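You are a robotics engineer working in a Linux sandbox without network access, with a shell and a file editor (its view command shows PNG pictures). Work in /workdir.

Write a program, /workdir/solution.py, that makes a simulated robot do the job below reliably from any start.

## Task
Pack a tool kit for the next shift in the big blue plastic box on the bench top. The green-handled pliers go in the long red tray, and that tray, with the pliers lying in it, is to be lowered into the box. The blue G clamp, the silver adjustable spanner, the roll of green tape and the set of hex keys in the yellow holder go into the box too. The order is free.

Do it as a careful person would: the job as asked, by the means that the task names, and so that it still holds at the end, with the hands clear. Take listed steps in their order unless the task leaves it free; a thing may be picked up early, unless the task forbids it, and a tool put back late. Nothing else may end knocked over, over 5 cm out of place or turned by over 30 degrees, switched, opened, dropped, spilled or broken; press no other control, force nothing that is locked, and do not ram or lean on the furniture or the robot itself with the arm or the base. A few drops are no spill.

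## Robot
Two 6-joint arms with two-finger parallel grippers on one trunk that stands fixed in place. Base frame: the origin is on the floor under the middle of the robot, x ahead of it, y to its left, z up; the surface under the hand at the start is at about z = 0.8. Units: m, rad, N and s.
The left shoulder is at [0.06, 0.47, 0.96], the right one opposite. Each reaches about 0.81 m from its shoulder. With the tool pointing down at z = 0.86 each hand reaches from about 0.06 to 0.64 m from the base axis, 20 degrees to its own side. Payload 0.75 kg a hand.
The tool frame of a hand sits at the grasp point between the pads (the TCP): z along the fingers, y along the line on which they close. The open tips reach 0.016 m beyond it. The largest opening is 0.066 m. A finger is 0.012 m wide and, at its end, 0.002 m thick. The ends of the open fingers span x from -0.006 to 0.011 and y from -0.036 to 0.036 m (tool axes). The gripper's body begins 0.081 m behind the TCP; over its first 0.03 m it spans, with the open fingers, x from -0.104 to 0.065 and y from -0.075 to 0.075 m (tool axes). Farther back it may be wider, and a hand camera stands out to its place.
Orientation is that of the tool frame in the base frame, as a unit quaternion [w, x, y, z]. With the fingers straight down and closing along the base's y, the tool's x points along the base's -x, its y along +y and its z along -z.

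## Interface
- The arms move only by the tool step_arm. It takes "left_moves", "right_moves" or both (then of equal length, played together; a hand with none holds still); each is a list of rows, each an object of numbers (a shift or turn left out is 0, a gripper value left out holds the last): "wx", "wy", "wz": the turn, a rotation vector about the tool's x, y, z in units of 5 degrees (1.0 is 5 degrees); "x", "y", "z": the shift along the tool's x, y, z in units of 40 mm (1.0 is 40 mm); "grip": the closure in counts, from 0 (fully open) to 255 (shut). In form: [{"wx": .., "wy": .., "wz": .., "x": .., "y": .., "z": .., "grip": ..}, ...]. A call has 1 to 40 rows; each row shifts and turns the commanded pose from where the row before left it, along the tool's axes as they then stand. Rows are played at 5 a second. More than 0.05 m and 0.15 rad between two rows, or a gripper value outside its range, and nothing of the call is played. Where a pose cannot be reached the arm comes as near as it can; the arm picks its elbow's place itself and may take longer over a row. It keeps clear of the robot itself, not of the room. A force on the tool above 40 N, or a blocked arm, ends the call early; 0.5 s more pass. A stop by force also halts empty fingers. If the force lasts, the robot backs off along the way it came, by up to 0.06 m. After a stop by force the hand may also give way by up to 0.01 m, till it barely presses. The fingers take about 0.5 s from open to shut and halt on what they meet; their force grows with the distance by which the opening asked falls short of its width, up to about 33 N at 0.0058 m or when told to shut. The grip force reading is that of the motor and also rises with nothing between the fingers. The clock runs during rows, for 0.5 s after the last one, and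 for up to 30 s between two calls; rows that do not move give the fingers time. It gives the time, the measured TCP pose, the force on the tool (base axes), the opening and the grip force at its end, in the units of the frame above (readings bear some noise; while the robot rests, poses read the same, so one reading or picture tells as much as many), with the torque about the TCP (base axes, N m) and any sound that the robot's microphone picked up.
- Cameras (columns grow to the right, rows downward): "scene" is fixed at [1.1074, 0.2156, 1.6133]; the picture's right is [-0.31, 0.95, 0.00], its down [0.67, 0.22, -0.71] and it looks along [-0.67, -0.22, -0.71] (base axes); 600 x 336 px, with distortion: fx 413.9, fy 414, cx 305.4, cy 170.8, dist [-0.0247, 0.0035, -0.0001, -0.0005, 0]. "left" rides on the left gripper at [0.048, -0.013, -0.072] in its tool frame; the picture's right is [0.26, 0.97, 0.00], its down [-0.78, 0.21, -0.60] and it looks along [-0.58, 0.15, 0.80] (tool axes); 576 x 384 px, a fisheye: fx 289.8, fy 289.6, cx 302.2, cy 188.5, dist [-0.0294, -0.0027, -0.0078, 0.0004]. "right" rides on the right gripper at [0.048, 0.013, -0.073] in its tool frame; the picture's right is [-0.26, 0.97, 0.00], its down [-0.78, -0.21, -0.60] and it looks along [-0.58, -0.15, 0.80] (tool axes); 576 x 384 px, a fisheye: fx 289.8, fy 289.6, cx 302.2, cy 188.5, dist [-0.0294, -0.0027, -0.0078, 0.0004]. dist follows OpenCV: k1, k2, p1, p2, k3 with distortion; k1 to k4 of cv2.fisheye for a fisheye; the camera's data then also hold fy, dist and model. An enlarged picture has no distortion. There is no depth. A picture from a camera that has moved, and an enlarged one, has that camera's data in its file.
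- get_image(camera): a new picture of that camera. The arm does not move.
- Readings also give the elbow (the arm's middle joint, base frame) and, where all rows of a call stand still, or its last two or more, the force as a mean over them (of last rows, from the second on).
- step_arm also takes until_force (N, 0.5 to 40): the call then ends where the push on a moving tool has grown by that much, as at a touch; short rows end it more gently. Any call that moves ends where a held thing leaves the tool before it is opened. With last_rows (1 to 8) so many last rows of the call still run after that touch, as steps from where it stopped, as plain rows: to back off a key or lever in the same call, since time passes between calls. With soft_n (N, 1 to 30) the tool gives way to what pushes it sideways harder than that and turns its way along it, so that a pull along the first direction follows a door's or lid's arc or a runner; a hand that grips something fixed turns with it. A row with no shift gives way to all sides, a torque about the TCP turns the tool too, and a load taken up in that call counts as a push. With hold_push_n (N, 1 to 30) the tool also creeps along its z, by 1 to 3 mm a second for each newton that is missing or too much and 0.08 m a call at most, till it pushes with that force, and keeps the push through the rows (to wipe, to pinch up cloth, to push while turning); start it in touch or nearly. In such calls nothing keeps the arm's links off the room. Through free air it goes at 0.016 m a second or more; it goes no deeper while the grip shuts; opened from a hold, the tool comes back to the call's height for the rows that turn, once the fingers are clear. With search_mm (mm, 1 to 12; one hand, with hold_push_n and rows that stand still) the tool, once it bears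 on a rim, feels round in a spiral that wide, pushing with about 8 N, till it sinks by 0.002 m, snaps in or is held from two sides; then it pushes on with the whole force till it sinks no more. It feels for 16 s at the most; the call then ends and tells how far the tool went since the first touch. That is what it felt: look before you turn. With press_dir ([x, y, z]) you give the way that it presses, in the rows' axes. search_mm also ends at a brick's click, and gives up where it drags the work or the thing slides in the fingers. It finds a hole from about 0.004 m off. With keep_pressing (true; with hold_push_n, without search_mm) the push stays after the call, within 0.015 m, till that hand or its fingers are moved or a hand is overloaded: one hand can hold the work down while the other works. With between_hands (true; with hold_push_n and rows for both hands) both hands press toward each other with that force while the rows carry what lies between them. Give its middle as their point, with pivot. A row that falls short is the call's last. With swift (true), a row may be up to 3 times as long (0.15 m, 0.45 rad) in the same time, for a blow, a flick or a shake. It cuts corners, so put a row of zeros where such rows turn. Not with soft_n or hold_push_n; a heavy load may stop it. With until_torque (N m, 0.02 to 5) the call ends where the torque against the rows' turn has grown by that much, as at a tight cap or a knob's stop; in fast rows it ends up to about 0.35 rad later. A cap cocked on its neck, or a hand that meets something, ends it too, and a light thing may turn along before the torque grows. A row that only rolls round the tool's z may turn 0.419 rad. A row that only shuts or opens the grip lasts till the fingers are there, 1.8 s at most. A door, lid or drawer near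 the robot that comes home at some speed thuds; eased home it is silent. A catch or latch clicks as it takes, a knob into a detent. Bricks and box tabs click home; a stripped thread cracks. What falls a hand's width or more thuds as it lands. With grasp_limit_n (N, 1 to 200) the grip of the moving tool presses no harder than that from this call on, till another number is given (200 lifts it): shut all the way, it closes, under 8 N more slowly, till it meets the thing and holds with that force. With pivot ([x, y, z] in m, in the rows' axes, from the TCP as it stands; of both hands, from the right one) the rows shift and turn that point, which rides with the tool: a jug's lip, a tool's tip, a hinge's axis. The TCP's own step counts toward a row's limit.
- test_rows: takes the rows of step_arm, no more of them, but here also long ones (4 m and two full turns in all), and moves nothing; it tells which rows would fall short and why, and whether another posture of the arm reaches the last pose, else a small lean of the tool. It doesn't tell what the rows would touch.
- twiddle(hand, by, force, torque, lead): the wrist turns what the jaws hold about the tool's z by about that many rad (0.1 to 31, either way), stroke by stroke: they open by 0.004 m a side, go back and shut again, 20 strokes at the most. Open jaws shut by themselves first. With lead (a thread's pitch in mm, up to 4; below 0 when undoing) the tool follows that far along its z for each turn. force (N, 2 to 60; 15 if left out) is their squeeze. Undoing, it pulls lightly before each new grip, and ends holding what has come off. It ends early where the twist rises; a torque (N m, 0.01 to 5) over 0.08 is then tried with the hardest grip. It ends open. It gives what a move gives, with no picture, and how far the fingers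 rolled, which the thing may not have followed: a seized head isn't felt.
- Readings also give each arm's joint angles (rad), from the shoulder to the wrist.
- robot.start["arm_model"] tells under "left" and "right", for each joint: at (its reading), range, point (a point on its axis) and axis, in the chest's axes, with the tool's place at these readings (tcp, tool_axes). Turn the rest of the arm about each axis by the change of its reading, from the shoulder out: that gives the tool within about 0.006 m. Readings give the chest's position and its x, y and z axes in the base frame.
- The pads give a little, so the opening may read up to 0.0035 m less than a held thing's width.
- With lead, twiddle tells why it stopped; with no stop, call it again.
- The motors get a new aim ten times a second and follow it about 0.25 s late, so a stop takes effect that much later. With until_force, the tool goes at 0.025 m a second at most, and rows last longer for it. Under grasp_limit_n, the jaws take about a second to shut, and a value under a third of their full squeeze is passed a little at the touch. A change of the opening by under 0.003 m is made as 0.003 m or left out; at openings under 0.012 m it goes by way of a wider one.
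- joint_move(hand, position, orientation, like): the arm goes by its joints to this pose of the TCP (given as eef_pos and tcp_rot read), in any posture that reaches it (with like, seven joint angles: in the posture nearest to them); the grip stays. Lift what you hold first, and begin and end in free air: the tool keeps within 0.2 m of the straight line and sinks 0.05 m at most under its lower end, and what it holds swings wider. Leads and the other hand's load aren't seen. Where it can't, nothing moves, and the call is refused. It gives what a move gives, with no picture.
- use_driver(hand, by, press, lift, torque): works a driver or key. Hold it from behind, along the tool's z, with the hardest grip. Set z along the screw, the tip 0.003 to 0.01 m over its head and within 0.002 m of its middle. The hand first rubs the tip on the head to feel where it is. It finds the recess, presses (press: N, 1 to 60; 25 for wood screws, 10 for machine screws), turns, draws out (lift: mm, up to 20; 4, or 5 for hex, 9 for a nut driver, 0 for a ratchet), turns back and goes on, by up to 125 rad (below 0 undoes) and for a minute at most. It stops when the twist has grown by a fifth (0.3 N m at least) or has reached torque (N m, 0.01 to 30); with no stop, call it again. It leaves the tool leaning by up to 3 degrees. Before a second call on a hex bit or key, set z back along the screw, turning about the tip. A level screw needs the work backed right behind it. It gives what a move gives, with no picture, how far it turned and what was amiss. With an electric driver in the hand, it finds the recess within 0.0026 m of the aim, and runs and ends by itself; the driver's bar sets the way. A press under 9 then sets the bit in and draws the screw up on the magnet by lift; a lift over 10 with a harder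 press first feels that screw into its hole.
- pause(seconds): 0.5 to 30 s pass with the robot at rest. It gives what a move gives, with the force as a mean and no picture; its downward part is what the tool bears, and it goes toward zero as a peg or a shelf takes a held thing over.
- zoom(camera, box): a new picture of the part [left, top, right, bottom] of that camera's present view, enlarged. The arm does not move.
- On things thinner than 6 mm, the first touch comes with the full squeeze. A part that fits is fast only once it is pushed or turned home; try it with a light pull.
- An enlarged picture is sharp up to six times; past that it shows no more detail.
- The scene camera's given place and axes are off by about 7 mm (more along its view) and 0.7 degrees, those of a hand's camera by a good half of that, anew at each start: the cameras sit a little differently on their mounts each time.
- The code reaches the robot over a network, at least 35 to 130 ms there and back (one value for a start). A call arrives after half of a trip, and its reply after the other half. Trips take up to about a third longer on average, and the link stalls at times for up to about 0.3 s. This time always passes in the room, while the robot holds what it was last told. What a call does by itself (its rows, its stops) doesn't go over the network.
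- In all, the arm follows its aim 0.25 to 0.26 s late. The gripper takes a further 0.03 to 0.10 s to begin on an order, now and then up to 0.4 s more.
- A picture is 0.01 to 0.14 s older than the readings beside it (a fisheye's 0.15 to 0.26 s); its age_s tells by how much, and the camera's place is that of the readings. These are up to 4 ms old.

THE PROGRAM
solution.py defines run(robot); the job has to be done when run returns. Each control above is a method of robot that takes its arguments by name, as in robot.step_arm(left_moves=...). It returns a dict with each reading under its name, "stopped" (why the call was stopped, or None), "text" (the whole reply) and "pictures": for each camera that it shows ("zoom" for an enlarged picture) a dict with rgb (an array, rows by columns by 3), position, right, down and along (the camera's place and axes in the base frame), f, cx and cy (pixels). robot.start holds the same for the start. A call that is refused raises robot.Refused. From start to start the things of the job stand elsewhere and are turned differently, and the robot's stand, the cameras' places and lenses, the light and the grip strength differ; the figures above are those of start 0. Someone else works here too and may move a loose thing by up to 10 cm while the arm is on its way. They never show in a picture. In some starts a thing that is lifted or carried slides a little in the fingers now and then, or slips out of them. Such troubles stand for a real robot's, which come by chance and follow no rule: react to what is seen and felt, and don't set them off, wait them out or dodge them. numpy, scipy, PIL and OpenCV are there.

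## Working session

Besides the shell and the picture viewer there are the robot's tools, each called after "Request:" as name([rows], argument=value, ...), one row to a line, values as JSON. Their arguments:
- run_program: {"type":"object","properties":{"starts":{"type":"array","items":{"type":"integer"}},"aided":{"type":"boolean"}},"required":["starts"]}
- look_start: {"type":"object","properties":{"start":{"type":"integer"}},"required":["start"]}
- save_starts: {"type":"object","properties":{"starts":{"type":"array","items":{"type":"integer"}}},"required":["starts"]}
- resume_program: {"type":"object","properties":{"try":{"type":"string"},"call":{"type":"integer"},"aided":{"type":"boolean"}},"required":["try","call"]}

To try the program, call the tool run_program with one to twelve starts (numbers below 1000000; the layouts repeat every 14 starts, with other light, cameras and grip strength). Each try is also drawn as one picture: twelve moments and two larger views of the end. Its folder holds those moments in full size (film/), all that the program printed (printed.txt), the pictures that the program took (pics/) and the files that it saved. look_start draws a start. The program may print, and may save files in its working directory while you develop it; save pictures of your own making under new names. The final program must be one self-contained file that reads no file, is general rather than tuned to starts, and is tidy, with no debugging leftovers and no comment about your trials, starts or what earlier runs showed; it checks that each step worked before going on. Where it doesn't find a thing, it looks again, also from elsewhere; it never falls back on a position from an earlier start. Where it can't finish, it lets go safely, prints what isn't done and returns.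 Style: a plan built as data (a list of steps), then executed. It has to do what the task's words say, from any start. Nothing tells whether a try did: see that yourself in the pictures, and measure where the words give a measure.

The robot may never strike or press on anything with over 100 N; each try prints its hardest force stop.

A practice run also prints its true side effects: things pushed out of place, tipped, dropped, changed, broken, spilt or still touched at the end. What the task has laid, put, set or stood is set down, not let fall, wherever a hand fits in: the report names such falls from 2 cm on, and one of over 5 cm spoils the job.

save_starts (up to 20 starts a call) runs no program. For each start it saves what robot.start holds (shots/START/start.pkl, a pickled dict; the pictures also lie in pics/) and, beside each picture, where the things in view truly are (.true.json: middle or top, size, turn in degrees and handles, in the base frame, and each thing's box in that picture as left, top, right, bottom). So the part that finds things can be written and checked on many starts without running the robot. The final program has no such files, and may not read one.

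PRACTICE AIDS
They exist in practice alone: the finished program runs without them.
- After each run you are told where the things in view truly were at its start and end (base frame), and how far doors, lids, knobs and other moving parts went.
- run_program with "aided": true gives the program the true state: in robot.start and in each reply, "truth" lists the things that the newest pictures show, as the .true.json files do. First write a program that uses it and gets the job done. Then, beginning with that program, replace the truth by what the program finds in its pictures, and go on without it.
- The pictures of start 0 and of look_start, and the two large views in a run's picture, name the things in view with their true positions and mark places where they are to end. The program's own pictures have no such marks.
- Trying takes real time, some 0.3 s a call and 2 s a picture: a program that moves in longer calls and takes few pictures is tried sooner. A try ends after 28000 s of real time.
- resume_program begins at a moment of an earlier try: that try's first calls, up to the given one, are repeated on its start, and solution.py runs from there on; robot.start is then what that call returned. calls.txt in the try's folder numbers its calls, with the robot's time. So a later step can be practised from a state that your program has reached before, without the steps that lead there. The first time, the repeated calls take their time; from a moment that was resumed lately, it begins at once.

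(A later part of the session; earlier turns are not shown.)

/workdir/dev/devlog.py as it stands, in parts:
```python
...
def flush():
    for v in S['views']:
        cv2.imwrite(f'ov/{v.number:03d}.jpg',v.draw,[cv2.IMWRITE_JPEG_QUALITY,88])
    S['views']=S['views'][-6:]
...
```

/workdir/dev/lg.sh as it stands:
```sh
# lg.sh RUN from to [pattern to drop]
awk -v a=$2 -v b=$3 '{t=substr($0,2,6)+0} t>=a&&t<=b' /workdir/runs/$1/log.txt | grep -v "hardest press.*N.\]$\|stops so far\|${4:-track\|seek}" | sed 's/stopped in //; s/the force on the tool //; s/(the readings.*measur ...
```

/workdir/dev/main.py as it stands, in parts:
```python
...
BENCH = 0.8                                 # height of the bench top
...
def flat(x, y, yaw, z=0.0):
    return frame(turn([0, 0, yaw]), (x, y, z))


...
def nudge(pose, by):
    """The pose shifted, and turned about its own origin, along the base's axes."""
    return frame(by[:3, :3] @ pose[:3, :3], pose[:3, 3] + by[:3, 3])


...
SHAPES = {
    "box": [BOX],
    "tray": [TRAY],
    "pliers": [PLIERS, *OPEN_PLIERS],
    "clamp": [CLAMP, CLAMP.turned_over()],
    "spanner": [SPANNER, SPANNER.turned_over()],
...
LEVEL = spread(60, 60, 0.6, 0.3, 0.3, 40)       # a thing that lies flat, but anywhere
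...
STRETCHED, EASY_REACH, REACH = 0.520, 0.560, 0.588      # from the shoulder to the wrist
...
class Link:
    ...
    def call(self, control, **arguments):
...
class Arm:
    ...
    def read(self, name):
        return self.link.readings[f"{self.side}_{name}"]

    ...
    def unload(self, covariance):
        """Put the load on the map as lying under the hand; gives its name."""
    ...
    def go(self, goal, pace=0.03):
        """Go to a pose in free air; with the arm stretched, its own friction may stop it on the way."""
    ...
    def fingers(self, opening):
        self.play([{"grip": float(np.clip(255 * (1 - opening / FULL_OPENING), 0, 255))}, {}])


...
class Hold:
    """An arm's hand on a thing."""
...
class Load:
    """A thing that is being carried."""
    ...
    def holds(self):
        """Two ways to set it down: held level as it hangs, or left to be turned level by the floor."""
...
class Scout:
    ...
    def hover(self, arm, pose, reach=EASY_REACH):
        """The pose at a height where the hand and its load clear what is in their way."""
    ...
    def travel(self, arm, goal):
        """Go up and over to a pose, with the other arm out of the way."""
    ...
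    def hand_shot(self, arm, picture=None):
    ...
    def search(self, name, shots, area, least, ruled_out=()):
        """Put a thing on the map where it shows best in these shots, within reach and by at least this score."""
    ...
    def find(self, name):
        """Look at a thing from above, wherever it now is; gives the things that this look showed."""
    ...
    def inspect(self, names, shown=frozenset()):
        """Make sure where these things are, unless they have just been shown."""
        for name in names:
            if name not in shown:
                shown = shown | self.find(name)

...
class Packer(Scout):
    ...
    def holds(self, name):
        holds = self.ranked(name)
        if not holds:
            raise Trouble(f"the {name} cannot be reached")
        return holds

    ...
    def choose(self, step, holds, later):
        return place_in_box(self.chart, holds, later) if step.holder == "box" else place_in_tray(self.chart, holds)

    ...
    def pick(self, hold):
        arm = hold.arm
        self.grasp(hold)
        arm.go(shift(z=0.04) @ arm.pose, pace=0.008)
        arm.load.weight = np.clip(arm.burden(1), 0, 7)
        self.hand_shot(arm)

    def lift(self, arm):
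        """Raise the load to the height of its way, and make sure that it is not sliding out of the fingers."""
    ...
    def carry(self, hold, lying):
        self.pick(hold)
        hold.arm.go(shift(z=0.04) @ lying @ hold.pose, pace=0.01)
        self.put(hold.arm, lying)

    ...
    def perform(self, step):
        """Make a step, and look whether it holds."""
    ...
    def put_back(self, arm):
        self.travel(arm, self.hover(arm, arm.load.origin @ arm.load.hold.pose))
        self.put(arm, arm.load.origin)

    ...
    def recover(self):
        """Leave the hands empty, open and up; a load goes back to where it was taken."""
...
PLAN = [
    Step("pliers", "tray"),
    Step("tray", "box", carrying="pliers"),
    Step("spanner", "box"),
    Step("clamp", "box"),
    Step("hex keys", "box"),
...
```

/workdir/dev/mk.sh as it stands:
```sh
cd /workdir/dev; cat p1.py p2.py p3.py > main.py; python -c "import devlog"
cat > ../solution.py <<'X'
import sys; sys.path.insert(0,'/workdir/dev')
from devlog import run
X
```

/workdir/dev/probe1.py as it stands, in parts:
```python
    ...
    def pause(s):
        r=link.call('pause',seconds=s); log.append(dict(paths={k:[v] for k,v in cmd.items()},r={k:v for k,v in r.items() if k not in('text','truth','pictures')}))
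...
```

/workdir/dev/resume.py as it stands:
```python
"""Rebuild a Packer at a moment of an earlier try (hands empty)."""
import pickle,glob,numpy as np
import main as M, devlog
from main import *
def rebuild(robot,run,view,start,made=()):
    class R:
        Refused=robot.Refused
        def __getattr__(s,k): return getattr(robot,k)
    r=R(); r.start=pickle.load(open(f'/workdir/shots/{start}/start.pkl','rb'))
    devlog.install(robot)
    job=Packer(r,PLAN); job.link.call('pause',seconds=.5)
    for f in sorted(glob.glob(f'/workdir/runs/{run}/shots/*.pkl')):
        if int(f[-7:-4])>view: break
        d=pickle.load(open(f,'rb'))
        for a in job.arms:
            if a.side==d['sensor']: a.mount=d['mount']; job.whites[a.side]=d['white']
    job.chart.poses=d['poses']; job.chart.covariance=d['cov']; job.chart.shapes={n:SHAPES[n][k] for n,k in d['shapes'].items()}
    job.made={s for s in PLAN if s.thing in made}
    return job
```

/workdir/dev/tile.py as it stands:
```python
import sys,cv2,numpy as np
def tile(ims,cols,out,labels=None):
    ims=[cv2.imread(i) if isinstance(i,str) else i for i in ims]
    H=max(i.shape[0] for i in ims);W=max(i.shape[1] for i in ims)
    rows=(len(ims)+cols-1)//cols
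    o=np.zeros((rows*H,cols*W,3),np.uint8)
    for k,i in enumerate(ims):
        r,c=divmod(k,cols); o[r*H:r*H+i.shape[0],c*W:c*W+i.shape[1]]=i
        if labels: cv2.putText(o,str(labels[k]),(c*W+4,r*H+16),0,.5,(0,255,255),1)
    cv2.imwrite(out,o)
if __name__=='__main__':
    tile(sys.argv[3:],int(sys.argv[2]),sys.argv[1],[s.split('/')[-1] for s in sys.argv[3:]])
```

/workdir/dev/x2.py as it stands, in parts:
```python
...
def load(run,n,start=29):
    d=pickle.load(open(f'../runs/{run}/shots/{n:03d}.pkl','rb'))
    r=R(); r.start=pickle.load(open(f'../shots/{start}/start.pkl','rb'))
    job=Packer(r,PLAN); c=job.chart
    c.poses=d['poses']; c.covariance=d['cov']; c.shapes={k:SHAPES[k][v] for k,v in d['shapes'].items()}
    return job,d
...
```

```bash
cd /workdir/dev; sh lg.sh 046_start130 556 600 'seek\|track [^c]' | cut -c1-165; grep -n "TEXT" ../runs/046_start130/log.txt | cut -c1-200;  D=../runs/046_start130/ov; python tile.py t.png 2 $D/067.jpg $D/071.jpg $D/075.jpg $D/076.jpg
```

```text
[ 556.8]    #376 l2 F [-12  13  -1] w 21.6 grip 255 gf 21.3
[ 559.0]    #377 l8 F [  0  -3 -15] w 21.6 -> (373.1 13.8 866.7 | -5.4 -37.6 yaw -99.3) miss [ -3.2   1.1 -13.8] 1.8 L489 b18.8/6.5 D95
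[ 560.1]   v71 held 0.78/0.30 in hand (-8.8 38.2 -14.8 | 36.6 -7.3 yaw 88.7) world (405.0 5.8 832.0 | -0.4 -1.1 yaw -9.4)
[ 563.8]    #380 l11 F [  0   0 -14] w 21.6 -> (369.9 14.4 978.0 | -7.1 -36.8 yaw -98.4) miss [-0.5 -0.5  4.7] 0.5 L521 b18.1/5.8 D95
[ 565.0]   v72 held 0.84/0.30 in hand (-9.1 38.6 -14.4 | 37.1 -8.2 yaw 89.3) world (404.7 5.6 962.1 | -0.1 -1.4 yaw -8.2)
[ 565.0] LAY
[ 565.0] CHOSE clamp 1 (-84.0 72.0 5.0 | 0.0 0.0 yaw -90.0) L 545
[ 567.1]    #383 l6 F [-16  20  -8] w 21.7 -> (395.6 -29.7 978.0 | -6.7 -37.8 yaw -90.0) miss [1.4 0.  6.9] 1.1 L548 b4.5/-7.6 D102
[ 568.6]   v74 held 0.81/0.31 in hand (-9.6 38.5 -15.5 | 36.9 -7.0 yaw 89.7) world (433.4 -33.4 963.2 | -2.1 -0.7 yaw 0.4)
[ 570.6]    #387 l4 F [ 3 -2  1] w 21.7 -> (396.6 -29.8 967.2 | -6.5 -38.8 yaw -89.7) miss [ 0.5 -0.5  3.8] 0.5 L543 b4.8/-7.3 D102
[ 572.2]    #388 l5 F [ 4 -3  2] w 21.7 -> (396.3 -29.7 949.3 | -6.6 -38.6 yaw -89.7) miss [-0.9 -2.1 -2. ] 0.6 L537 b4.4/-7.7 D102
[ 573.6]    #389 l4 F [ 3 -2  3] w 21.7 -> (396.0 -29.6 931.4 | -6.6 -38.4 yaw -89.8) miss [-0.8 -1.8  2.3] 0.5 L534 b4.6/-7.5 D102
[ 575.3]    #390 l5 F [ 2 -2  1] w 21.7 -> (395.8 -29.6 913.4 | -6.7 -38.2 yaw -89.8) miss [-0.8 -0.8  1.5] 0.6 L529 b4.6/-7.5 D102
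[ 576.7]    #391 l4 F [ 3 -2  1] w 21.7 -> (395.7 -29.5 895.5 | -6.7 -38.0 yaw -89.9) miss [ 0.7 -1.8  0.5] 0.7 L528 b4.5/-7.6 D103
[ 578.2]    #392 l4 F [ 2 -2  1] w 21.7 -> (395.7 -29.5 877.6 | -6.7 -37.9 yaw -90.0) miss [0.8 0.4 1.6] 0.2 L523 b4.5/-7.6 D102
[ 579.3]   v75 held 0.80/0.31 in hand (-10.1 38.4 -14.6 | 36.6 -6.7 yaw 90.4) world (432.3 -31.4 856.9 | -1.3 0.3 yaw 0.5)
[ 581.3]    #395 l4 F [-3  1  0] w 21.7 -> (396.0 -30.9 861.8 | -6.4 -38.4 yaw -89.6) miss [-2.  -0.4 -0.9] 0.4 L520 b4.3/-7.8 D102
[ 583.0]    #396 l4 F [-15  16  -1] w 21.7 -> (395.7 -30.4 843.3 | -6.6 -38.1 yaw -90.0) miss [ 1.5 -2.8  3.3] 0.9 L522 b3.5/-8.6 D103
[ 584.6]    #397 l5 F [-14  16   0] w 21.7 -> (395.6 -30.2 824.8 | -6.7 -37.9 yaw -90.5) miss [ 2.8 -2.3  7. ] 1.0 L522 b3.3/-8.7 D103
[ 585.8]   v76 held 0.68/0.34 in hand (-10.5 38.8 -15.5 | 36.5 -5.8 yaw 92.5) world (435.2 -35.3 809.2 | -1.6 2.1 yaw 2.0)
[ 588.1]    #400 l2 F [-9 11  1] w 33.7 grip 125 gf 0.0
[ 589.5]    #401 l4 F [ 2 -3 -9] w 33.7 -> (398.6 -32.6 847.7 | -6.3 -38.4 yaw -89.9) miss [-1.1 -0.5 -0.8] 0.5 L523 b12.4/0.3
[ 591.3]    #402 l6 F [ 0  1 -8] w 33.7 -> (398.6 -32.6 871.7 | -6.3 -38.4 yaw -89.9) miss [0.1 0.8 0. ] 0.3 L525 b12.0/-0.1
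[ 592.5]   v77 left track clamp 0.85/0.90 ok (434.7 -39.3 804.3 | 4.5 -1.4 yaw -1.5) err [ 1.7 -0.3 15.3] yaw 2.5
[ 595.8]    #405 l10 F [-1  0 -8] w 33.7 -> (401.4 -29.9 978.0 | -6.3 -41.7 yaw -89.8) miss [ 0.9 -0.3  1.6] 0.3 L553 b12.1/0.1
[ 597.0]    #406 l2 F [-3  2 -8] w 65.7 grip 0 gf 0.0
[ 597.0] FIND hex keys cpu 81
453:[ 466.9]    TEXT ['stopped in row 11 (right hand): the held thing left the tool; the commanded pose is now the measured one']
```

View /workdir/dev/t.png

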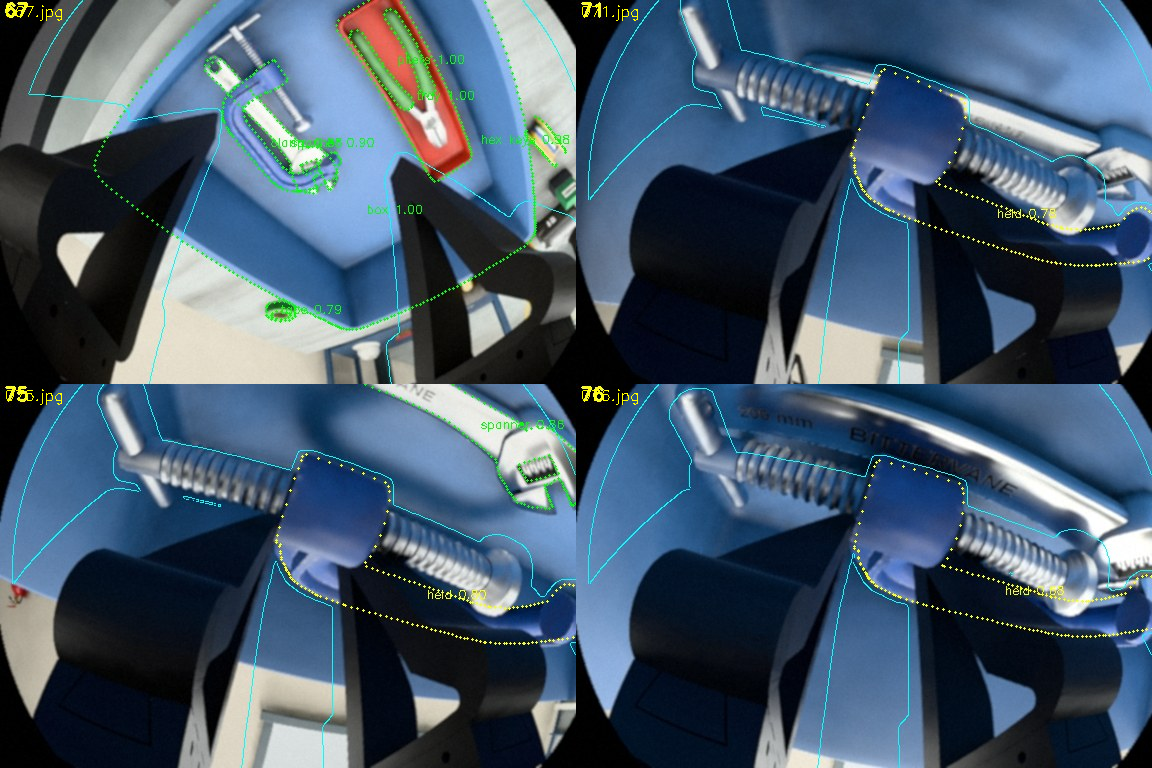

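```bash
cd /workdir/dev; cat > ../solution.py <<'X'
def run(robot):
    robot.pause(seconds=1)
X
awk '$2>462 && $2<473' ../runs/046_start130/calls.txt; awk '$2>563 && $2<569' ../runs/046_start130/calls.txt; awk '$2>585 && $2<598' ../runs/046_start130/calls.txt
```

```text
315 463.2 s pause
316 463.3 s get_image
317 466.9 s step_arm
318 468.3 s step_arm
319 471.3 s step_arm
320 472.5 s pause
321 472.6 s get_image
380 563.8 s step_arm
381 565.0 s pause
382 565.1 s get_image
383 567.1 s step_arm
384 567.3 s zoom
385 568.6 s pause
386 568.8 s get_image
398 585.8 s pause
399 585.9 s get_image
400 588.1 s step_arm
401 589.5 s step_arm
402 591.3 s step_arm
403 592.5 s pause
404 592.6 s get_image
405 595.8 s step_arm
406 597.0 s step_arm
```

Request:
resume_program(try="046_start130", call=318, aided=true)

```text
start 130: the program ran to its end; ended at 470 s after 1 calls; force stops 0; side effects: g clamp was dropped, not set down; g clamp was let fall 14 cm into its place; picture: runs/047_start130/film.png
truly, at the start (base frame, m): pliers middle [0.422, 0.413, 0.808], turned 179.0 degrees; pin tray middle [0.458, 0.309, 0.812], turned 4.0 degrees; parts tote middle [0.505, 0.05, 0.86], turned -90.0 degrees; g clamp middle [0.349, -0.182, 0.813], turned -7.0 degrees; adjustable spanner middle [0.39, -0.395, 0.808], turned 16.0 degrees; insulating tape middle [0.74, -0.279, 0.809], turned -41.0 degrees; hex key set middle [0.684, 0.315, 0.814], turned 28.0 degrees
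truly, at the end (base frame, m): pliers middle [0.473, 0.132, 0.816], turned -1.0 degrees; pin tray middle [0.484, 0.14, 0.816], turned 179.0 degrees; parts tote middle [0.504, 0.049, 0.86], turned -90.0 degrees; g clamp middle [0.407, 0.008, 0.822], turned -7.0 degrees; adjustable spanner middle [0.423, -0.006, 0.812], turned -1.0 degrees; insulating tape middle [0.74, -0.279, 0.809], turned -41.0 degrees; hex key set middle [0.684, 0.315, 0.814], turned 28.0 degrees
```

Request:
resume_program(try="046_start130", call=402, aided=true)

```text
start 130: the program ran to its end; ended at 593 s after 1 calls; force stops 0; side effects: g clamp was dropped, not set down; g clamp was let fall 10 cm into its place; picture: runs/048_start130/film.png
truly, at the start (base frame, m): pliers middle [0.422, 0.413, 0.808], turned 179.0 degrees; pin tray middle [0.458, 0.309, 0.812], turned 4.0 degrees; parts tote middle [0.505, 0.05, 0.86], turned -90.0 degrees; g clamp middle [0.349, -0.182, 0.813], turned -7.0 degrees; adjustable spanner middle [0.39, -0.395, 0.808], turned 16.0 degrees; insulating tape middle [0.74, -0.279, 0.809], turned -41.0 degrees; hex key set middle [0.684, 0.315, 0.814], turned 28.0 degrees
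truly, at the end (base frame, m): pliers middle [0.472, 0.132, 0.816], turned -1.0 degrees; pin tray middle [0.483, 0.14, 0.816], turned 179.0 degrees; parts tote middle [0.503, 0.049, 0.86], turned -90.0 degrees; g clamp middle [0.433, -0.039, 0.821], turned -4.0 degrees; adjustable spanner middle [0.422, -0.006, 0.812], turned -1.0 degrees; insulating tape middle [0.74, -0.279, 0.809], turned -41.0 degrees; hex key set middle [0.684, 0.315, 0.814], turned 28.0 degrees
```

Request:
resume_program(try="046_start130", call=397, aided=true)

```text
start 130: the program ran to its end; ended at 586 s after 1 calls; force stops 0; side effects: g clamp is still touched; g clamp was dropped, not set down; g clamp was let fall 10 cm into its place; picture: runs/049_start130/film.png
truly, at the start (base frame, m): pliers middle [0.422, 0.413, 0.808], turned 179.0 degrees; pin tray middle [0.458, 0.309, 0.812], turned 4.0 degrees; parts tote middle [0.505, 0.05, 0.86], turned -90.0 degrees; g clamp middle [0.349, -0.182, 0.813], turned -7.0 degrees; adjustable spanner middle [0.39, -0.395, 0.808], turned 16.0 degrees; insulating tape middle [0.74, -0.279, 0.809], turned -41.0 degrees; hex key set middle [0.684, 0.315, 0.814], turned 28.0 degrees
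truly, at the end (base frame, m): pliers middle [0.472, 0.132, 0.816], turned -1.0 degrees; pin tray middle [0.483, 0.14, 0.816], turned 179.0 degrees; parts tote middle [0.503, 0.049, 0.86], turned -90.0 degrees; g clamp middle [0.433, -0.039, 0.825], turned -4.0 degrees; adjustable spanner middle [0.422, -0.006, 0.812], turned -1.0 degrees; insulating tape middle [0.74, -0.279, 0.809], turned -41.0 degrees; hex key set middle [0.684, 0.315, 0.814], turned 28.0 degrees
```

Request:
resume_program(try="046_start130", call=395, aided=true)

```text
start 130: the program ran to its end; ended at 583 s after 1 calls; force stops 0; side effects: g clamp is still touched; g clamp was dropped, not set down; g clamp does not stay where it was left; g clamp was let fall 10 cm into its place; picture: runs/050_start130/film.png
truly, at the start (base frame, m): pliers middle [0.422, 0.413, 0.808], turned 179.0 degrees; pin tray middle [0.458, 0.309, 0.812], turned 4.0 degrees; parts tote middle [0.505, 0.05, 0.86], turned -90.0 degrees; g clamp middle [0.349, -0.182, 0.813], turned -7.0 degrees; adjustable spanner middle [0.39, -0.395, 0.808], turned 16.0 degrees; insulating tape middle [0.74, -0.279, 0.809], turned -41.0 degrees; hex key set middle [0.684, 0.315, 0.814], turned 28.0 degrees
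truly, at the end (base frame, m): pliers middle [0.472, 0.132, 0.816], turned -1.0 degrees; pin tray middle [0.483, 0.14, 0.816], turned 179.0 degrees; parts tote middle [0.503, 0.049, 0.86], turned -90.0 degrees; g clamp middle [0.428, -0.037, 0.853], turned -3.0 degrees; adjustable spanner middle [0.422, -0.007, 0.812], turned -1.0 degrees; insulating tape middle [0.74, -0.279, 0.809], turned -41.0 degrees; hex key set middle [0.684, 0.315, 0.814], turned 28.0 degrees
```

```bash
cd /workdir/dev; cat > ../solution.py <<'X'
import sys; sys.path.insert(0,'/workdir/dev')
from resume import *
def run(robot):
    job=rebuild(robot,'046_start130',77,4,['pliers','tray','spanner'])
    for k in range(3):
        try:
            job.find('clamp'); h=job.holds('clamp')[0]; print(h.arm.side,h.grip.firm,h.cost)
            job.carry(h,job.chart.poses['clamp']); break
        except Trouble as t: print(t); job.recover()
    devlog.flush()
X
```

```text
(no output)
```

Request:
resume_program(try="046_start130", call=406, aided=true)

```text
start 130: the program ran to its end; ended at 669 s after 46 calls; force stops 0; side effects: g clamp was dropped, not set down; g clamp was let fall 10 cm into its place; picture: runs/051_start130/film.png
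truly, at the start (base frame, m): pliers middle [0.422, 0.413, 0.808], turned 179.0 degrees; pin tray middle [0.458, 0.309, 0.812], turned 4.0 degrees; parts tote middle [0.505, 0.05, 0.86], turned -90.0 degrees; g clamp middle [0.349, -0.182, 0.813], turned -7.0 degrees; adjustable spanner middle [0.39, -0.395, 0.808], turned 16.0 degrees; insulating tape middle [0.74, -0.279, 0.809], turned -41.0 degrees; hex key set middle [0.684, 0.315, 0.814], turned 28.0 degrees
truly, at the end (base frame, m): pliers middle [0.472, 0.132, 0.816], turned -1.0 degrees; pin tray middle [0.483, 0.14, 0.816], turned 179.0 degrees; parts tote middle [0.503, 0.049, 0.86], turned -90.0 degrees; g clamp middle [0.436, -0.042, 0.821], turned -7.0 degrees; adjustable spanner middle [0.422, -0.007, 0.812], turned 0.0 degrees; insulating tape middle [0.74, -0.279, 0.809], turned -41.0 degrees; hex key set middle [0.684, 0.315, 0.814], turned 28.0 degrees
left False 14.640116275119034
```

```bash
cd /workdir/dev; cat > ../solution.py <<'X'
import sys; sys.path.insert(0,'/workdir/dev')
from resume import *
def run(robot):
    job=rebuild(robot,'046_start130',77,4,['pliers','tray','spanner'])
    for k in range(3):
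        try:
            job.find('clamp'); h=job.holds('clamp')[0]; print(h.arm.side,h.grip.firm,h.cost)
            job.pick(h); job.lift(h.arm); h.arm.load.origin=flat(.40,.38,0.3,BENCH); job.put_back(h.arm); break
        except Trouble as t: print(t); job.recover()
    for k in range(3):
        try:
            job.perform(PLAN[3]); break
        except Trouble as t: print(t); job.recover()
    devlog.flush()
X
```

```text
(no output)
```

Request:
resume_program(try="046_start130", call=406, aided=true)

```text
start 130: the program ran to its end; ended at 702 s after 59 calls; force stops 0; side effects: g clamp was dropped, not set down; g clamp was let fall 14 cm into its place; picture: runs/052_start130/film.png
truly, at the start (base frame, m): pliers middle [0.422, 0.413, 0.808], turned 179.0 degrees; pin tray middle [0.458, 0.309, 0.812], turned 4.0 degrees; parts tote middle [0.505, 0.05, 0.86], turned -90.0 degrees; g clamp middle [0.349, -0.182, 0.813], turned -7.0 degrees; adjustable spanner middle [0.39, -0.395, 0.808], turned 16.0 degrees; insulating tape middle [0.74, -0.279, 0.809], turned -41.0 degrees; hex key set middle [0.684, 0.315, 0.814], turned 28.0 degrees
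truly, at the end (base frame, m): pliers middle [0.498, 0.113, 0.816], turned 0.0 degrees; pin tray middle [0.508, 0.119, 0.816], turned 180.0 degrees; parts tote middle [0.501, 0.049, 0.86], turned -90.0 degrees; g clamp middle [0.416, 0.15, 0.827], turned 11.0 degrees; adjustable spanner middle [0.421, -0.006, 0.812], turned -1.0 degrees; insulating tape middle [0.74, -0.279, 0.809], turned -41.0 degrees; hex key set middle [0.684, 0.315, 0.814], turned 28.0 degrees
left False 14.693600857601623
the clamp slipped out of the fingers
the clamp cannot be reached
the clamp cannot be reached
the clamp cannot be reached
the clamp cannot be reached
the clamp cannot be reached
```

```bash
cd /workdir/dev; grep -n "FIND tape" -A3 ../runs/046_start129/log.txt | cut -c1-120 | head -5; T=$(grep "FIND tape" ../runs/046_start129/log.txt | head -1 | cut -c2-7); awk -v t=$T '$2>t-2 && $2<t+1' ../runs/046_start129/calls.txt; awk -v t=$T '{x=substr($0,2,6)+0} x<=t' ../runs/046_start129/log.txt | grep -o " v[0-9]* " | tail -1
```

```text
432:[ 427.8] FIND tape cpu 48
433-[ 431.9]    #315 l18 F [11 -6  5] w 65.9 -> (280.0 399.9 1070.0 | 0.0 0.0 yaw 0.0) miss [-0.2 -0.2  4.9] 1.0 L380 b1
434-[ 436.1]    #316 r18 F [-22 -10  -7] w 65.9 -> (540.5 -281.4 993.0 | 0.0 0.0 yaw 21.6) miss [-0.5 -0.2 -4.1] 1.1 L56
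435-[ 437.2]   v68 right track tape 1.00/1.00 ok (688.0 -222.0 799.9 | 0.0 0.1 yaw 5.7) err [ 4.  -1.  -0.1] yaw 0.0awk: fatal: cannot open file `$2>t-2 && $2<t+1' for reading: No such file or directory
awk: fatal: cannot open file `{x=substr($0,2,6)+0} x<=t' for reading: No such file or directory
```

```bash
cd /workdir/dev; awk '$2>426 && $2<432' ../runs/046_start129/calls.txt; cat > ../solution.py <<'X'
import sys; sys.path.insert(0,'/workdir/dev')
from resume import *
def run(robot):
    job=rebuild(robot,'046_start129',67,3,['pliers','tray','spanner','clamp','hex keys'])
    step=PLAN[5]; job.inspect(['tape']); h,seat=job.choose(step,job.holds('tape'),[])
    job.pick(h); job.lift(h.arm); origin=h.arm.load.origin
    job.travel(h.arm,job.hover(h.arm,job.chart.poses['box']@seat@h.pose,REACH))
    h.arm.fingers(.04); h.arm.unload(LEVEL); job.link.call('pause',seconds=2); job.recover()
    for k in range(3):
        try: job.perform(step); break
        except Trouble as t: print(t); job.recover()
    print(origin[:3,3]); devlog.flush()
X
```

```text
313 426.8 s step_arm
314 427.8 s step_arm
315 431.9 s step_arm
```

Request:
resume_program(try="046_start129", call=314, aided=true)

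```text
start 129: the program ran to its end; ended at 562 s after 95 calls; force stops 0; side effects: insulating tape was dropped, not set down; insulating tape was let fall 14 cm into its place; picture: runs/053_start129/film.png
truly, at the start (base frame, m): pliers middle [0.453, 0.511, 0.808], turned -101.0 degrees; pin tray middle [0.419, 0.267, 0.812], turned 175.0 degrees; parts tote middle [0.439, 0.011, 0.86], turned -83.0 degrees; g clamp middle [0.476, -0.253, 0.813], turned 174.0 degrees; adjustable spanner middle [0.482, -0.469, 0.808], turned -8.0 degrees; insulating tape middle [0.684, -0.221, 0.809], turned -117.0 degrees; hex key set middle [0.695, 0.325, 0.814], turned -23.0 degrees
truly, at the end (base frame, m): pliers middle [0.489, 0.111, 0.816], turned -172.0 degrees; pin tray middle [0.478, 0.103, 0.816], turned -172.0 degrees; parts tote middle [0.439, 0.011, 0.86], turned -83.0 degrees; g clamp middle [0.322, 0.01, 0.817], turned -82.0 degrees; adjustable spanner middle [0.488, -0.058, 0.812], turned 172.0 degrees; insulating tape middle [0.413, 0.018, 0.813], turned -44.0 degrees; hex key set middle [0.52, 0.01, 0.818], turned -39.0 degrees; oil bottle cap middle [0.804, 0.14, 1.003], turned -90.0 degrees; oil bottle middle [0.804, 0.14, 0.904], turned -90.0 degrees
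[ 0.7 -0.2  0.8]
```

```bash
cd /workdir/dev; grep "PICK\|TROUBLE\|LAY\|CHOSE\|grip \|adopt\|held" ../runs/053_start129/log.txt | cut -c1-140; cat > ../solution.py <<'X'
import sys; sys.path.insert(0,'/workdir/dev')
from resume import *
def run(robot):
    job=rebuild(robot,'053_start129',999,3,['pliers','tray','spanner','clamp','hex keys'])
    step=PLAN[5]; job.inspect(['tape']); h=job.holds('tape')[0]
    job.pick(h); job.lift(h.arm); h.arm.load.origin=flat(.5,.36*h.arm.sign,0,BENCH); job.put_back(h.arm)
    for k in range(3):
        try: job.perform(step); break
        except Trouble as t: print(t); job.recover()
    devlog.flush()
X
tail -1 ../runs/053_start129/calls.txt
```

```text
[ 438.3] CHOSE tape 2 (12.0 24.0 5.0 | 0.0 0.0 yaw -15.0) L 552
[ 438.3] PICK tape right cost 1.28 hand (-3.8 -24.0 19.8 | 0.0 -32.0 yaw -0.0) armerr [ 1.2  1.5 -0.6] [ 4.9 -2.4 -0.1]
[ 441.3]    #6 r2 F [-22  -9  -7] w 38.1 grip 108 gf 0.1
[ 460.6]    #22 r2 F [7 4 4] w 24.0 grip 162 gf 0.6
[ 469.1]    #29 r2 F [-17  -8   4] w 15.8 grip 255 gf 25.1
[ 472.6]   v7 held 1.00/0.44 in hand (-11.1 22.3 -17.7 | 2.0 30.7 yaw 3.7) world (681.6 -223.9 837.3 | 0.2 -0.9 yaw 12.3)
[ 476.5]   v8 held 1.00/0.43 in hand (-11.0 22.2 -17.7 | 1.3 30.5 yaw 2.8) world (655.5 -234.2 960.2 | 0.2 -1.6 yaw 11.2)
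[ 482.6]    #37 r2 F [-16 -18  -4] w 39.7 grip 100 gf 0.1
[ 486.3]    #39 r2 F [-11 -12  -2] w 65.6 grip 0 gf 0.1
[ 496.2] CHOSE tape 1 (12.0 24.0 5.0 | 0.0 0.0 yaw -15.0) L 552
[ 496.2] PICK tape left cost 0.48 hand (13.1 -20.1 19.8 | 0.0 -20.0 yaw -150.0) armerr [-2.   2.1  3.5] [1.2 0.2 1.8]
[ 501.8]    #44 l2 F [ 5 -6  6] w 38.1 grip 108 gf 0.0
[ 520.9]    #60 l2 F [-2  1  4] w 24.0 grip 162 gf 0.1
[ 526.7]    #65 l2 F [-2  2 -3] w 14.6 grip 255 gf 25.3
[ 529.9]   v13 held 1.00/0.45 in hand (-8.1 -22.7 -18.6 | 9.1 -18.1 yaw 150.2) world (416.9 11.5 852.9 | -1.5 -0.2 yaw 74.0)
[ 533.5]   v14 held 0.92/0.46 in hand (-8.2 -22.7 -18.4 | 9.4 -18.0 yaw 149.1) world (411.8 16.9 958.1 | -1.6 -0.3 yaw 72.9)
[ 533.5] LAY
[ 533.5] CHOSE tape 1 (12.0 24.0 5.0 | 0.0 0.0 yaw -15.0) L 552
[ 536.3]   v16 held 0.95/0.45 in hand (-8.2 -22.6 -18.5 | 8.9 -18.3 yaw 150.2) world (418.8 18.5 960.1 | -0.9 -1.0 yaw 83.3)
[ 546.0]   v17 held 0.96/0.45 in hand (-8.0 -22.7 -18.7 | 8.9 -17.7 yaw 149.9) world (417.7 19.8 854.7 | -1.0 -0.8 yaw 81.6)
[ 551.7]   v18 held 0.65/0.44 in hand (-4.7 -24.4 -19.7 | 8.9 -11.6 yaw 149.4) world (414.8 14.3 804.3 | -1.0 5.8 yaw 80.8)
[ 553.2]    #89 l2 F [-2  4  4] w 26.4 grip 153 gf 0.0
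[ 561.9]    #95 l2 F [ 7 -9 -3] w 65.9 grip 0 gf 0.0
409 561.9 s step_arm
```

Request:
resume_program(try="053_start129", call=409, aided=true)

```text
start 129: the program ran to its end; ended at 723 s after 119 calls; force stops 0; side effects: insulating tape was dropped, not set down; insulating tape was let fall 14 cm into its place; picture: runs/054_start129/film.png
truly, at the start (base frame, m): pliers middle [0.453, 0.511, 0.808], turned -101.0 degrees; pin tray middle [0.419, 0.267, 0.812], turned 175.0 degrees; parts tote middle [0.439, 0.011, 0.86], turned -83.0 degrees; g clamp middle [0.476, -0.253, 0.813], turned 174.0 degrees; adjustable spanner middle [0.482, -0.469, 0.808], turned -8.0 degrees; insulating tape middle [0.684, -0.221, 0.809], turned -117.0 degrees; hex key set middle [0.695, 0.325, 0.814], turned -23.0 degrees
truly, at the end (base frame, m): pliers middle [0.489, 0.111, 0.816], turned -172.0 degrees; pin tray middle [0.478, 0.103, 0.816], turned -172.0 degrees; parts tote middle [0.439, 0.011, 0.86], turned -83.0 degrees; g clamp middle [0.322, 0.01, 0.817], turned -82.0 degrees; adjustable spanner middle [0.488, -0.058, 0.812], turned 172.0 degrees; insulating tape middle [0.428, 0.022, 0.813], turned -66.0 degrees; hex key set middle [0.52, 0.01, 0.818], turned -39.0 degrees; oil bottle cap middle [0.804, 0.14, 1.003], turned -90.0 degrees; oil bottle middle [0.804, 0.14, 0.904], turned -90.0 degrees
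```

```bash
cd /workdir/dev; cat > y8.py <<'E'
import glob,re,os,collections,sys
rows=[]; seen=set()
for d in sorted(glob.glob('/workdir/runs/*_start*'),reverse=True):
    b=os.path.basename(d)
    if int(b[:3])<27 or not os.path.exists(d+'/log.txt'): continue
    L=open(d+'/log.txt').read().split('\n')
    if 'END' not in L[-2] or b[4:] in seen: continue
    seen.add(b[4:]); cur=None
    for l in L:
        m=re.search(r'PICK (.*) (left|right) cost (\S+) hand \((.*?)\)',l)
        if m: cur=dict(run=b,name=m.group(1),hand=m.group(4),slip=None,gf=None,w=[])
        m=re.search(r'w (\S+) grip 255 gf (\S+)',l)
        if m and cur: cur.update(gf=float(m.group(2)),t=float(l[1:7]),w0=float(m.group(1))); rows.append(cur)
        elif cur and cur['gf'] and not cur.get('over'):
            if ' grip ' in l: cur['over']=1
            m=re.search(r'w (\S+) ->',l)
            if m: cur['w'].append(float(m.group(1)))
            if re.search('TROUBLE.*(slipped|began)',l): cur['slip']=float(l[1:7])-cur['t']; cur['over']=1
for n in ('pliers','tray','spanner','clamp','hex keys','tape'):
    r=[x for x in rows if x['name']==n]
    print(n,' '.join('%d-%d N: %d/%d'%(a,b,sum(x['slip'] is not None for x in r if a<=x['gf']<b),sum(a<=x['gf']<b for x in r)) for a,b in ((0,23),(23,27),(27,40))),'|',' '.join('%.0f'%x['slip'] for x in r if x['slip']))
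for x in sorted((x for x in rows if x['name']=='clamp' and (x['slip'] or x['gf']<22.5)),key=lambda x:x['gf']): print(x['run'],x['gf'],x['hand'],x['w0'],x['w'][:5],x['slip'] and round(x['slip'],1))
E
python y8.py
```

```text
pliers 0-23 N: 1/12 23-27 N: 0/9 27-40 N: 3/63 | 9 6 3 6
tray 0-23 N: 1/13 23-27 N: 1/17 27-40 N: 2/76 | 6 6 2 2
spanner 0-23 N: 2/10 23-27 N: 1/15 27-40 N: 2/53 | 2 2 14 2 6
clamp 0-23 N: 2/17 23-27 N: 0/15 27-40 N: 2/79 | 11 2 5 12
hex keys 0-23 N: 0/9 23-27 N: 0/10 27-40 N: 1/60 | 3
tape 0-23 N: 0/9 23-27 N: 0/10 27-40 N: 2/57 | 2 3
046_start130 16.1 -34.3 -3.1 20.7 | -7.4 -28.1 yaw -92.0 0.0 [] None
029_start47 19.8 -36.0 -1.8 16.3 | -0.0 25.0 yaw -90.0 21.9 [21.0, 21.0, 21.0, 21.3, 21.3] None
037_start78 19.9 12.7 37.3 20.0 | -7.9 -8.0 yaw 179.4 21.4 [21.4, 21.4, 21.6, 21.6, 21.6] None
029_start52 19.9 13.2 37.3 20.6 | 7.7 -18.1 yaw 1.3 21.5 [21.5, 21.5, 21.5, 21.5, 21.5] None
029_start47 20.1 13.2 37.3 20.6 | 7.7 -18.1 yaw 1.3 21.3 [21.3, 21.3, 21.3, 21.3, 21.3] None
029_start52 20.3 -36.0 -0.6 16.8 | -0.0 18.0 yaw -90.0 21.8 [21.1, 21.1, 21.1, 21.5, 21.8] None
038_start106 21.0 13.5 37.3 20.3 | -7.9 -12.0 yaw 179.2 21.2 [21.2, 21.2, 21.2, 21.2, 21.2] None
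046_start130 21.1 -36.0 3.0 18.9 | 0.0 -28.0 yaw 90.0 21.8 [21.0, 21.0, 21.0, 21.0, 21.1] None
038_start99 21.1 11.0 37.3 19.0 | -8.0 -0.0 yaw 180.0 21.3 [21.3, 21.3, 21.3, 21.3, 21.3] None
038_start110 21.1 14.5 37.3 20.3 | 7.9 -12.0 yaw 0.8 21.4 [21.2, 21.2, 21.2, 21.2, 21.2] None
046_start130 21.2 10.2 37.3 20.5 | 7.1 -32.1 yaw 2.3 21.6 [21.4, 21.4] 11.3
046_start130 21.3 -34.3 -1.0 20.1 | -6.8 -38.1 yaw -92.8 21.6 [21.6, 21.6, 21.7, 21.7, 21.7] None
038_start99 21.3 -36.0 4.7 18.8 | -0.0 -20.0 yaw 90.0 22.0 [21.0, 21.0, 21.0, 21.3, 21.7] None
030_start58 21.3 13.2 37.3 20.6 | 7.7 -18.1 yaw 1.3 21.5 [21.5, 21.5, 21.5, 21.5, 21.5] None
029_start29 21.7 11.7 37.3 20.7 | 7.5 -25.1 yaw 1.8 21.4 [21.4, 21.4] 11.9
029_start29 22.0 -36.0 3.6 18.9 | 0.0 -25.0 yaw 90.0 21.9 [20.9, 20.9, 20.9, 21.4, 21.4] None
029_start29 22.3 -34.3 -2.2 20.5 | -7.1 -32.1 yaw -92.3 20.9 [19.8, 19.3, 19.3] None
037_start77 31.5 13.5 37.3 20.3 | -7.9 -12.0 yaw 179.2 21.2 [] 2.3
037_start75 32.6 13.6 37.3 20.6 | 7.8 -16.1 yaw 1.1 21.1 [21.1] 5.3
```

```bash
cd /workdir/dev; cat >> resume.py <<'E'
def reload(job,run,view,grip=0,weight=5.):
    d=pickle.load(open(f'/workdir/runs/{run}/shots/{view:03d}.pkl','rb'))
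    for a in job.arms:
        if a.side in d['loads']:
            n,P,k,w=d['loads'][a.side]; s=SHAPES[n][k]; h=Hold(a,n,s,s.grips[grip],P,0)
            a.load=Load(h,P,w,np.eye(4),{},weight); job.unproven.append(h); return a
E
cat > ../solution.py <<'X'
import sys; sys.path.insert(0,'/workdir/dev')
from resume import *
def run(robot):
    job=rebuild(robot,'046_start130',62,4,['pliers','tray','spanner']); a=reload(job,'046_start130',62,0,5.9)
    P=a.pose
    try:
        for k in range(2):
            for g in (nudge(P,flat(0,-.2,-.3)),P):
                a.go(g,.02); job.hand_shot(a)
        a.go(nudge(P,flat(.03,.19,.36)),.02); job.hand_shot(a)
    except Trouble as t: print(t)
    devlog.flush()
X
```

```text
(no output)
```

Request:
resume_program(try="046_start130", call=316, aided=true)

```text
start 130: the program ran to its end; ended at 468 s after 2 calls; force stops 0; side effects: g clamp was dropped, not set down; g clamp was let fall 14 cm into its place; picture: runs/055_start130/film.png
truly, at the start (base frame, m): pliers middle [0.422, 0.413, 0.808], turned 179.0 degrees; pin tray middle [0.458, 0.309, 0.812], turned 4.0 degrees; parts tote middle [0.505, 0.05, 0.86], turned -90.0 degrees; g clamp middle [0.349, -0.182, 0.813], turned -7.0 degrees; adjustable spanner middle [0.39, -0.395, 0.808], turned 16.0 degrees; insulating tape middle [0.74, -0.279, 0.809], turned -41.0 degrees; hex key set middle [0.684, 0.315, 0.814], turned 28.0 degrees
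truly, at the end (base frame, m): pliers middle [0.473, 0.133, 0.816], turned -1.0 degrees; pin tray middle [0.485, 0.14, 0.816], turned 179.0 degrees; parts tote middle [0.505, 0.05, 0.86], turned -90.0 degrees; g clamp middle [0.387, -0.423, 0.809], turned -25.0 degrees; adjustable spanner middle [0.424, -0.01, 0.812], turned -1.0 degrees; insulating tape middle [0.74, -0.279, 0.809], turned -41.0 degrees; hex key set middle [0.684, 0.315, 0.814], turned 28.0 degrees
the clamp slipped out of the fingers
```

```bash
cd /workdir/dev; cut -c1-170 ../runs/055_start130/log.txt
```

```text
[ 467.9]    TEXT ['stopped in row 12 (right hand): the held thing left the tool; the commanded pose is now the measured one']
[ 467.9] TROUBLE the clamp slipped out of the fingers
```

```bash
cd /workdir/dev; sh mk.sh
```

```text
(no output)
```

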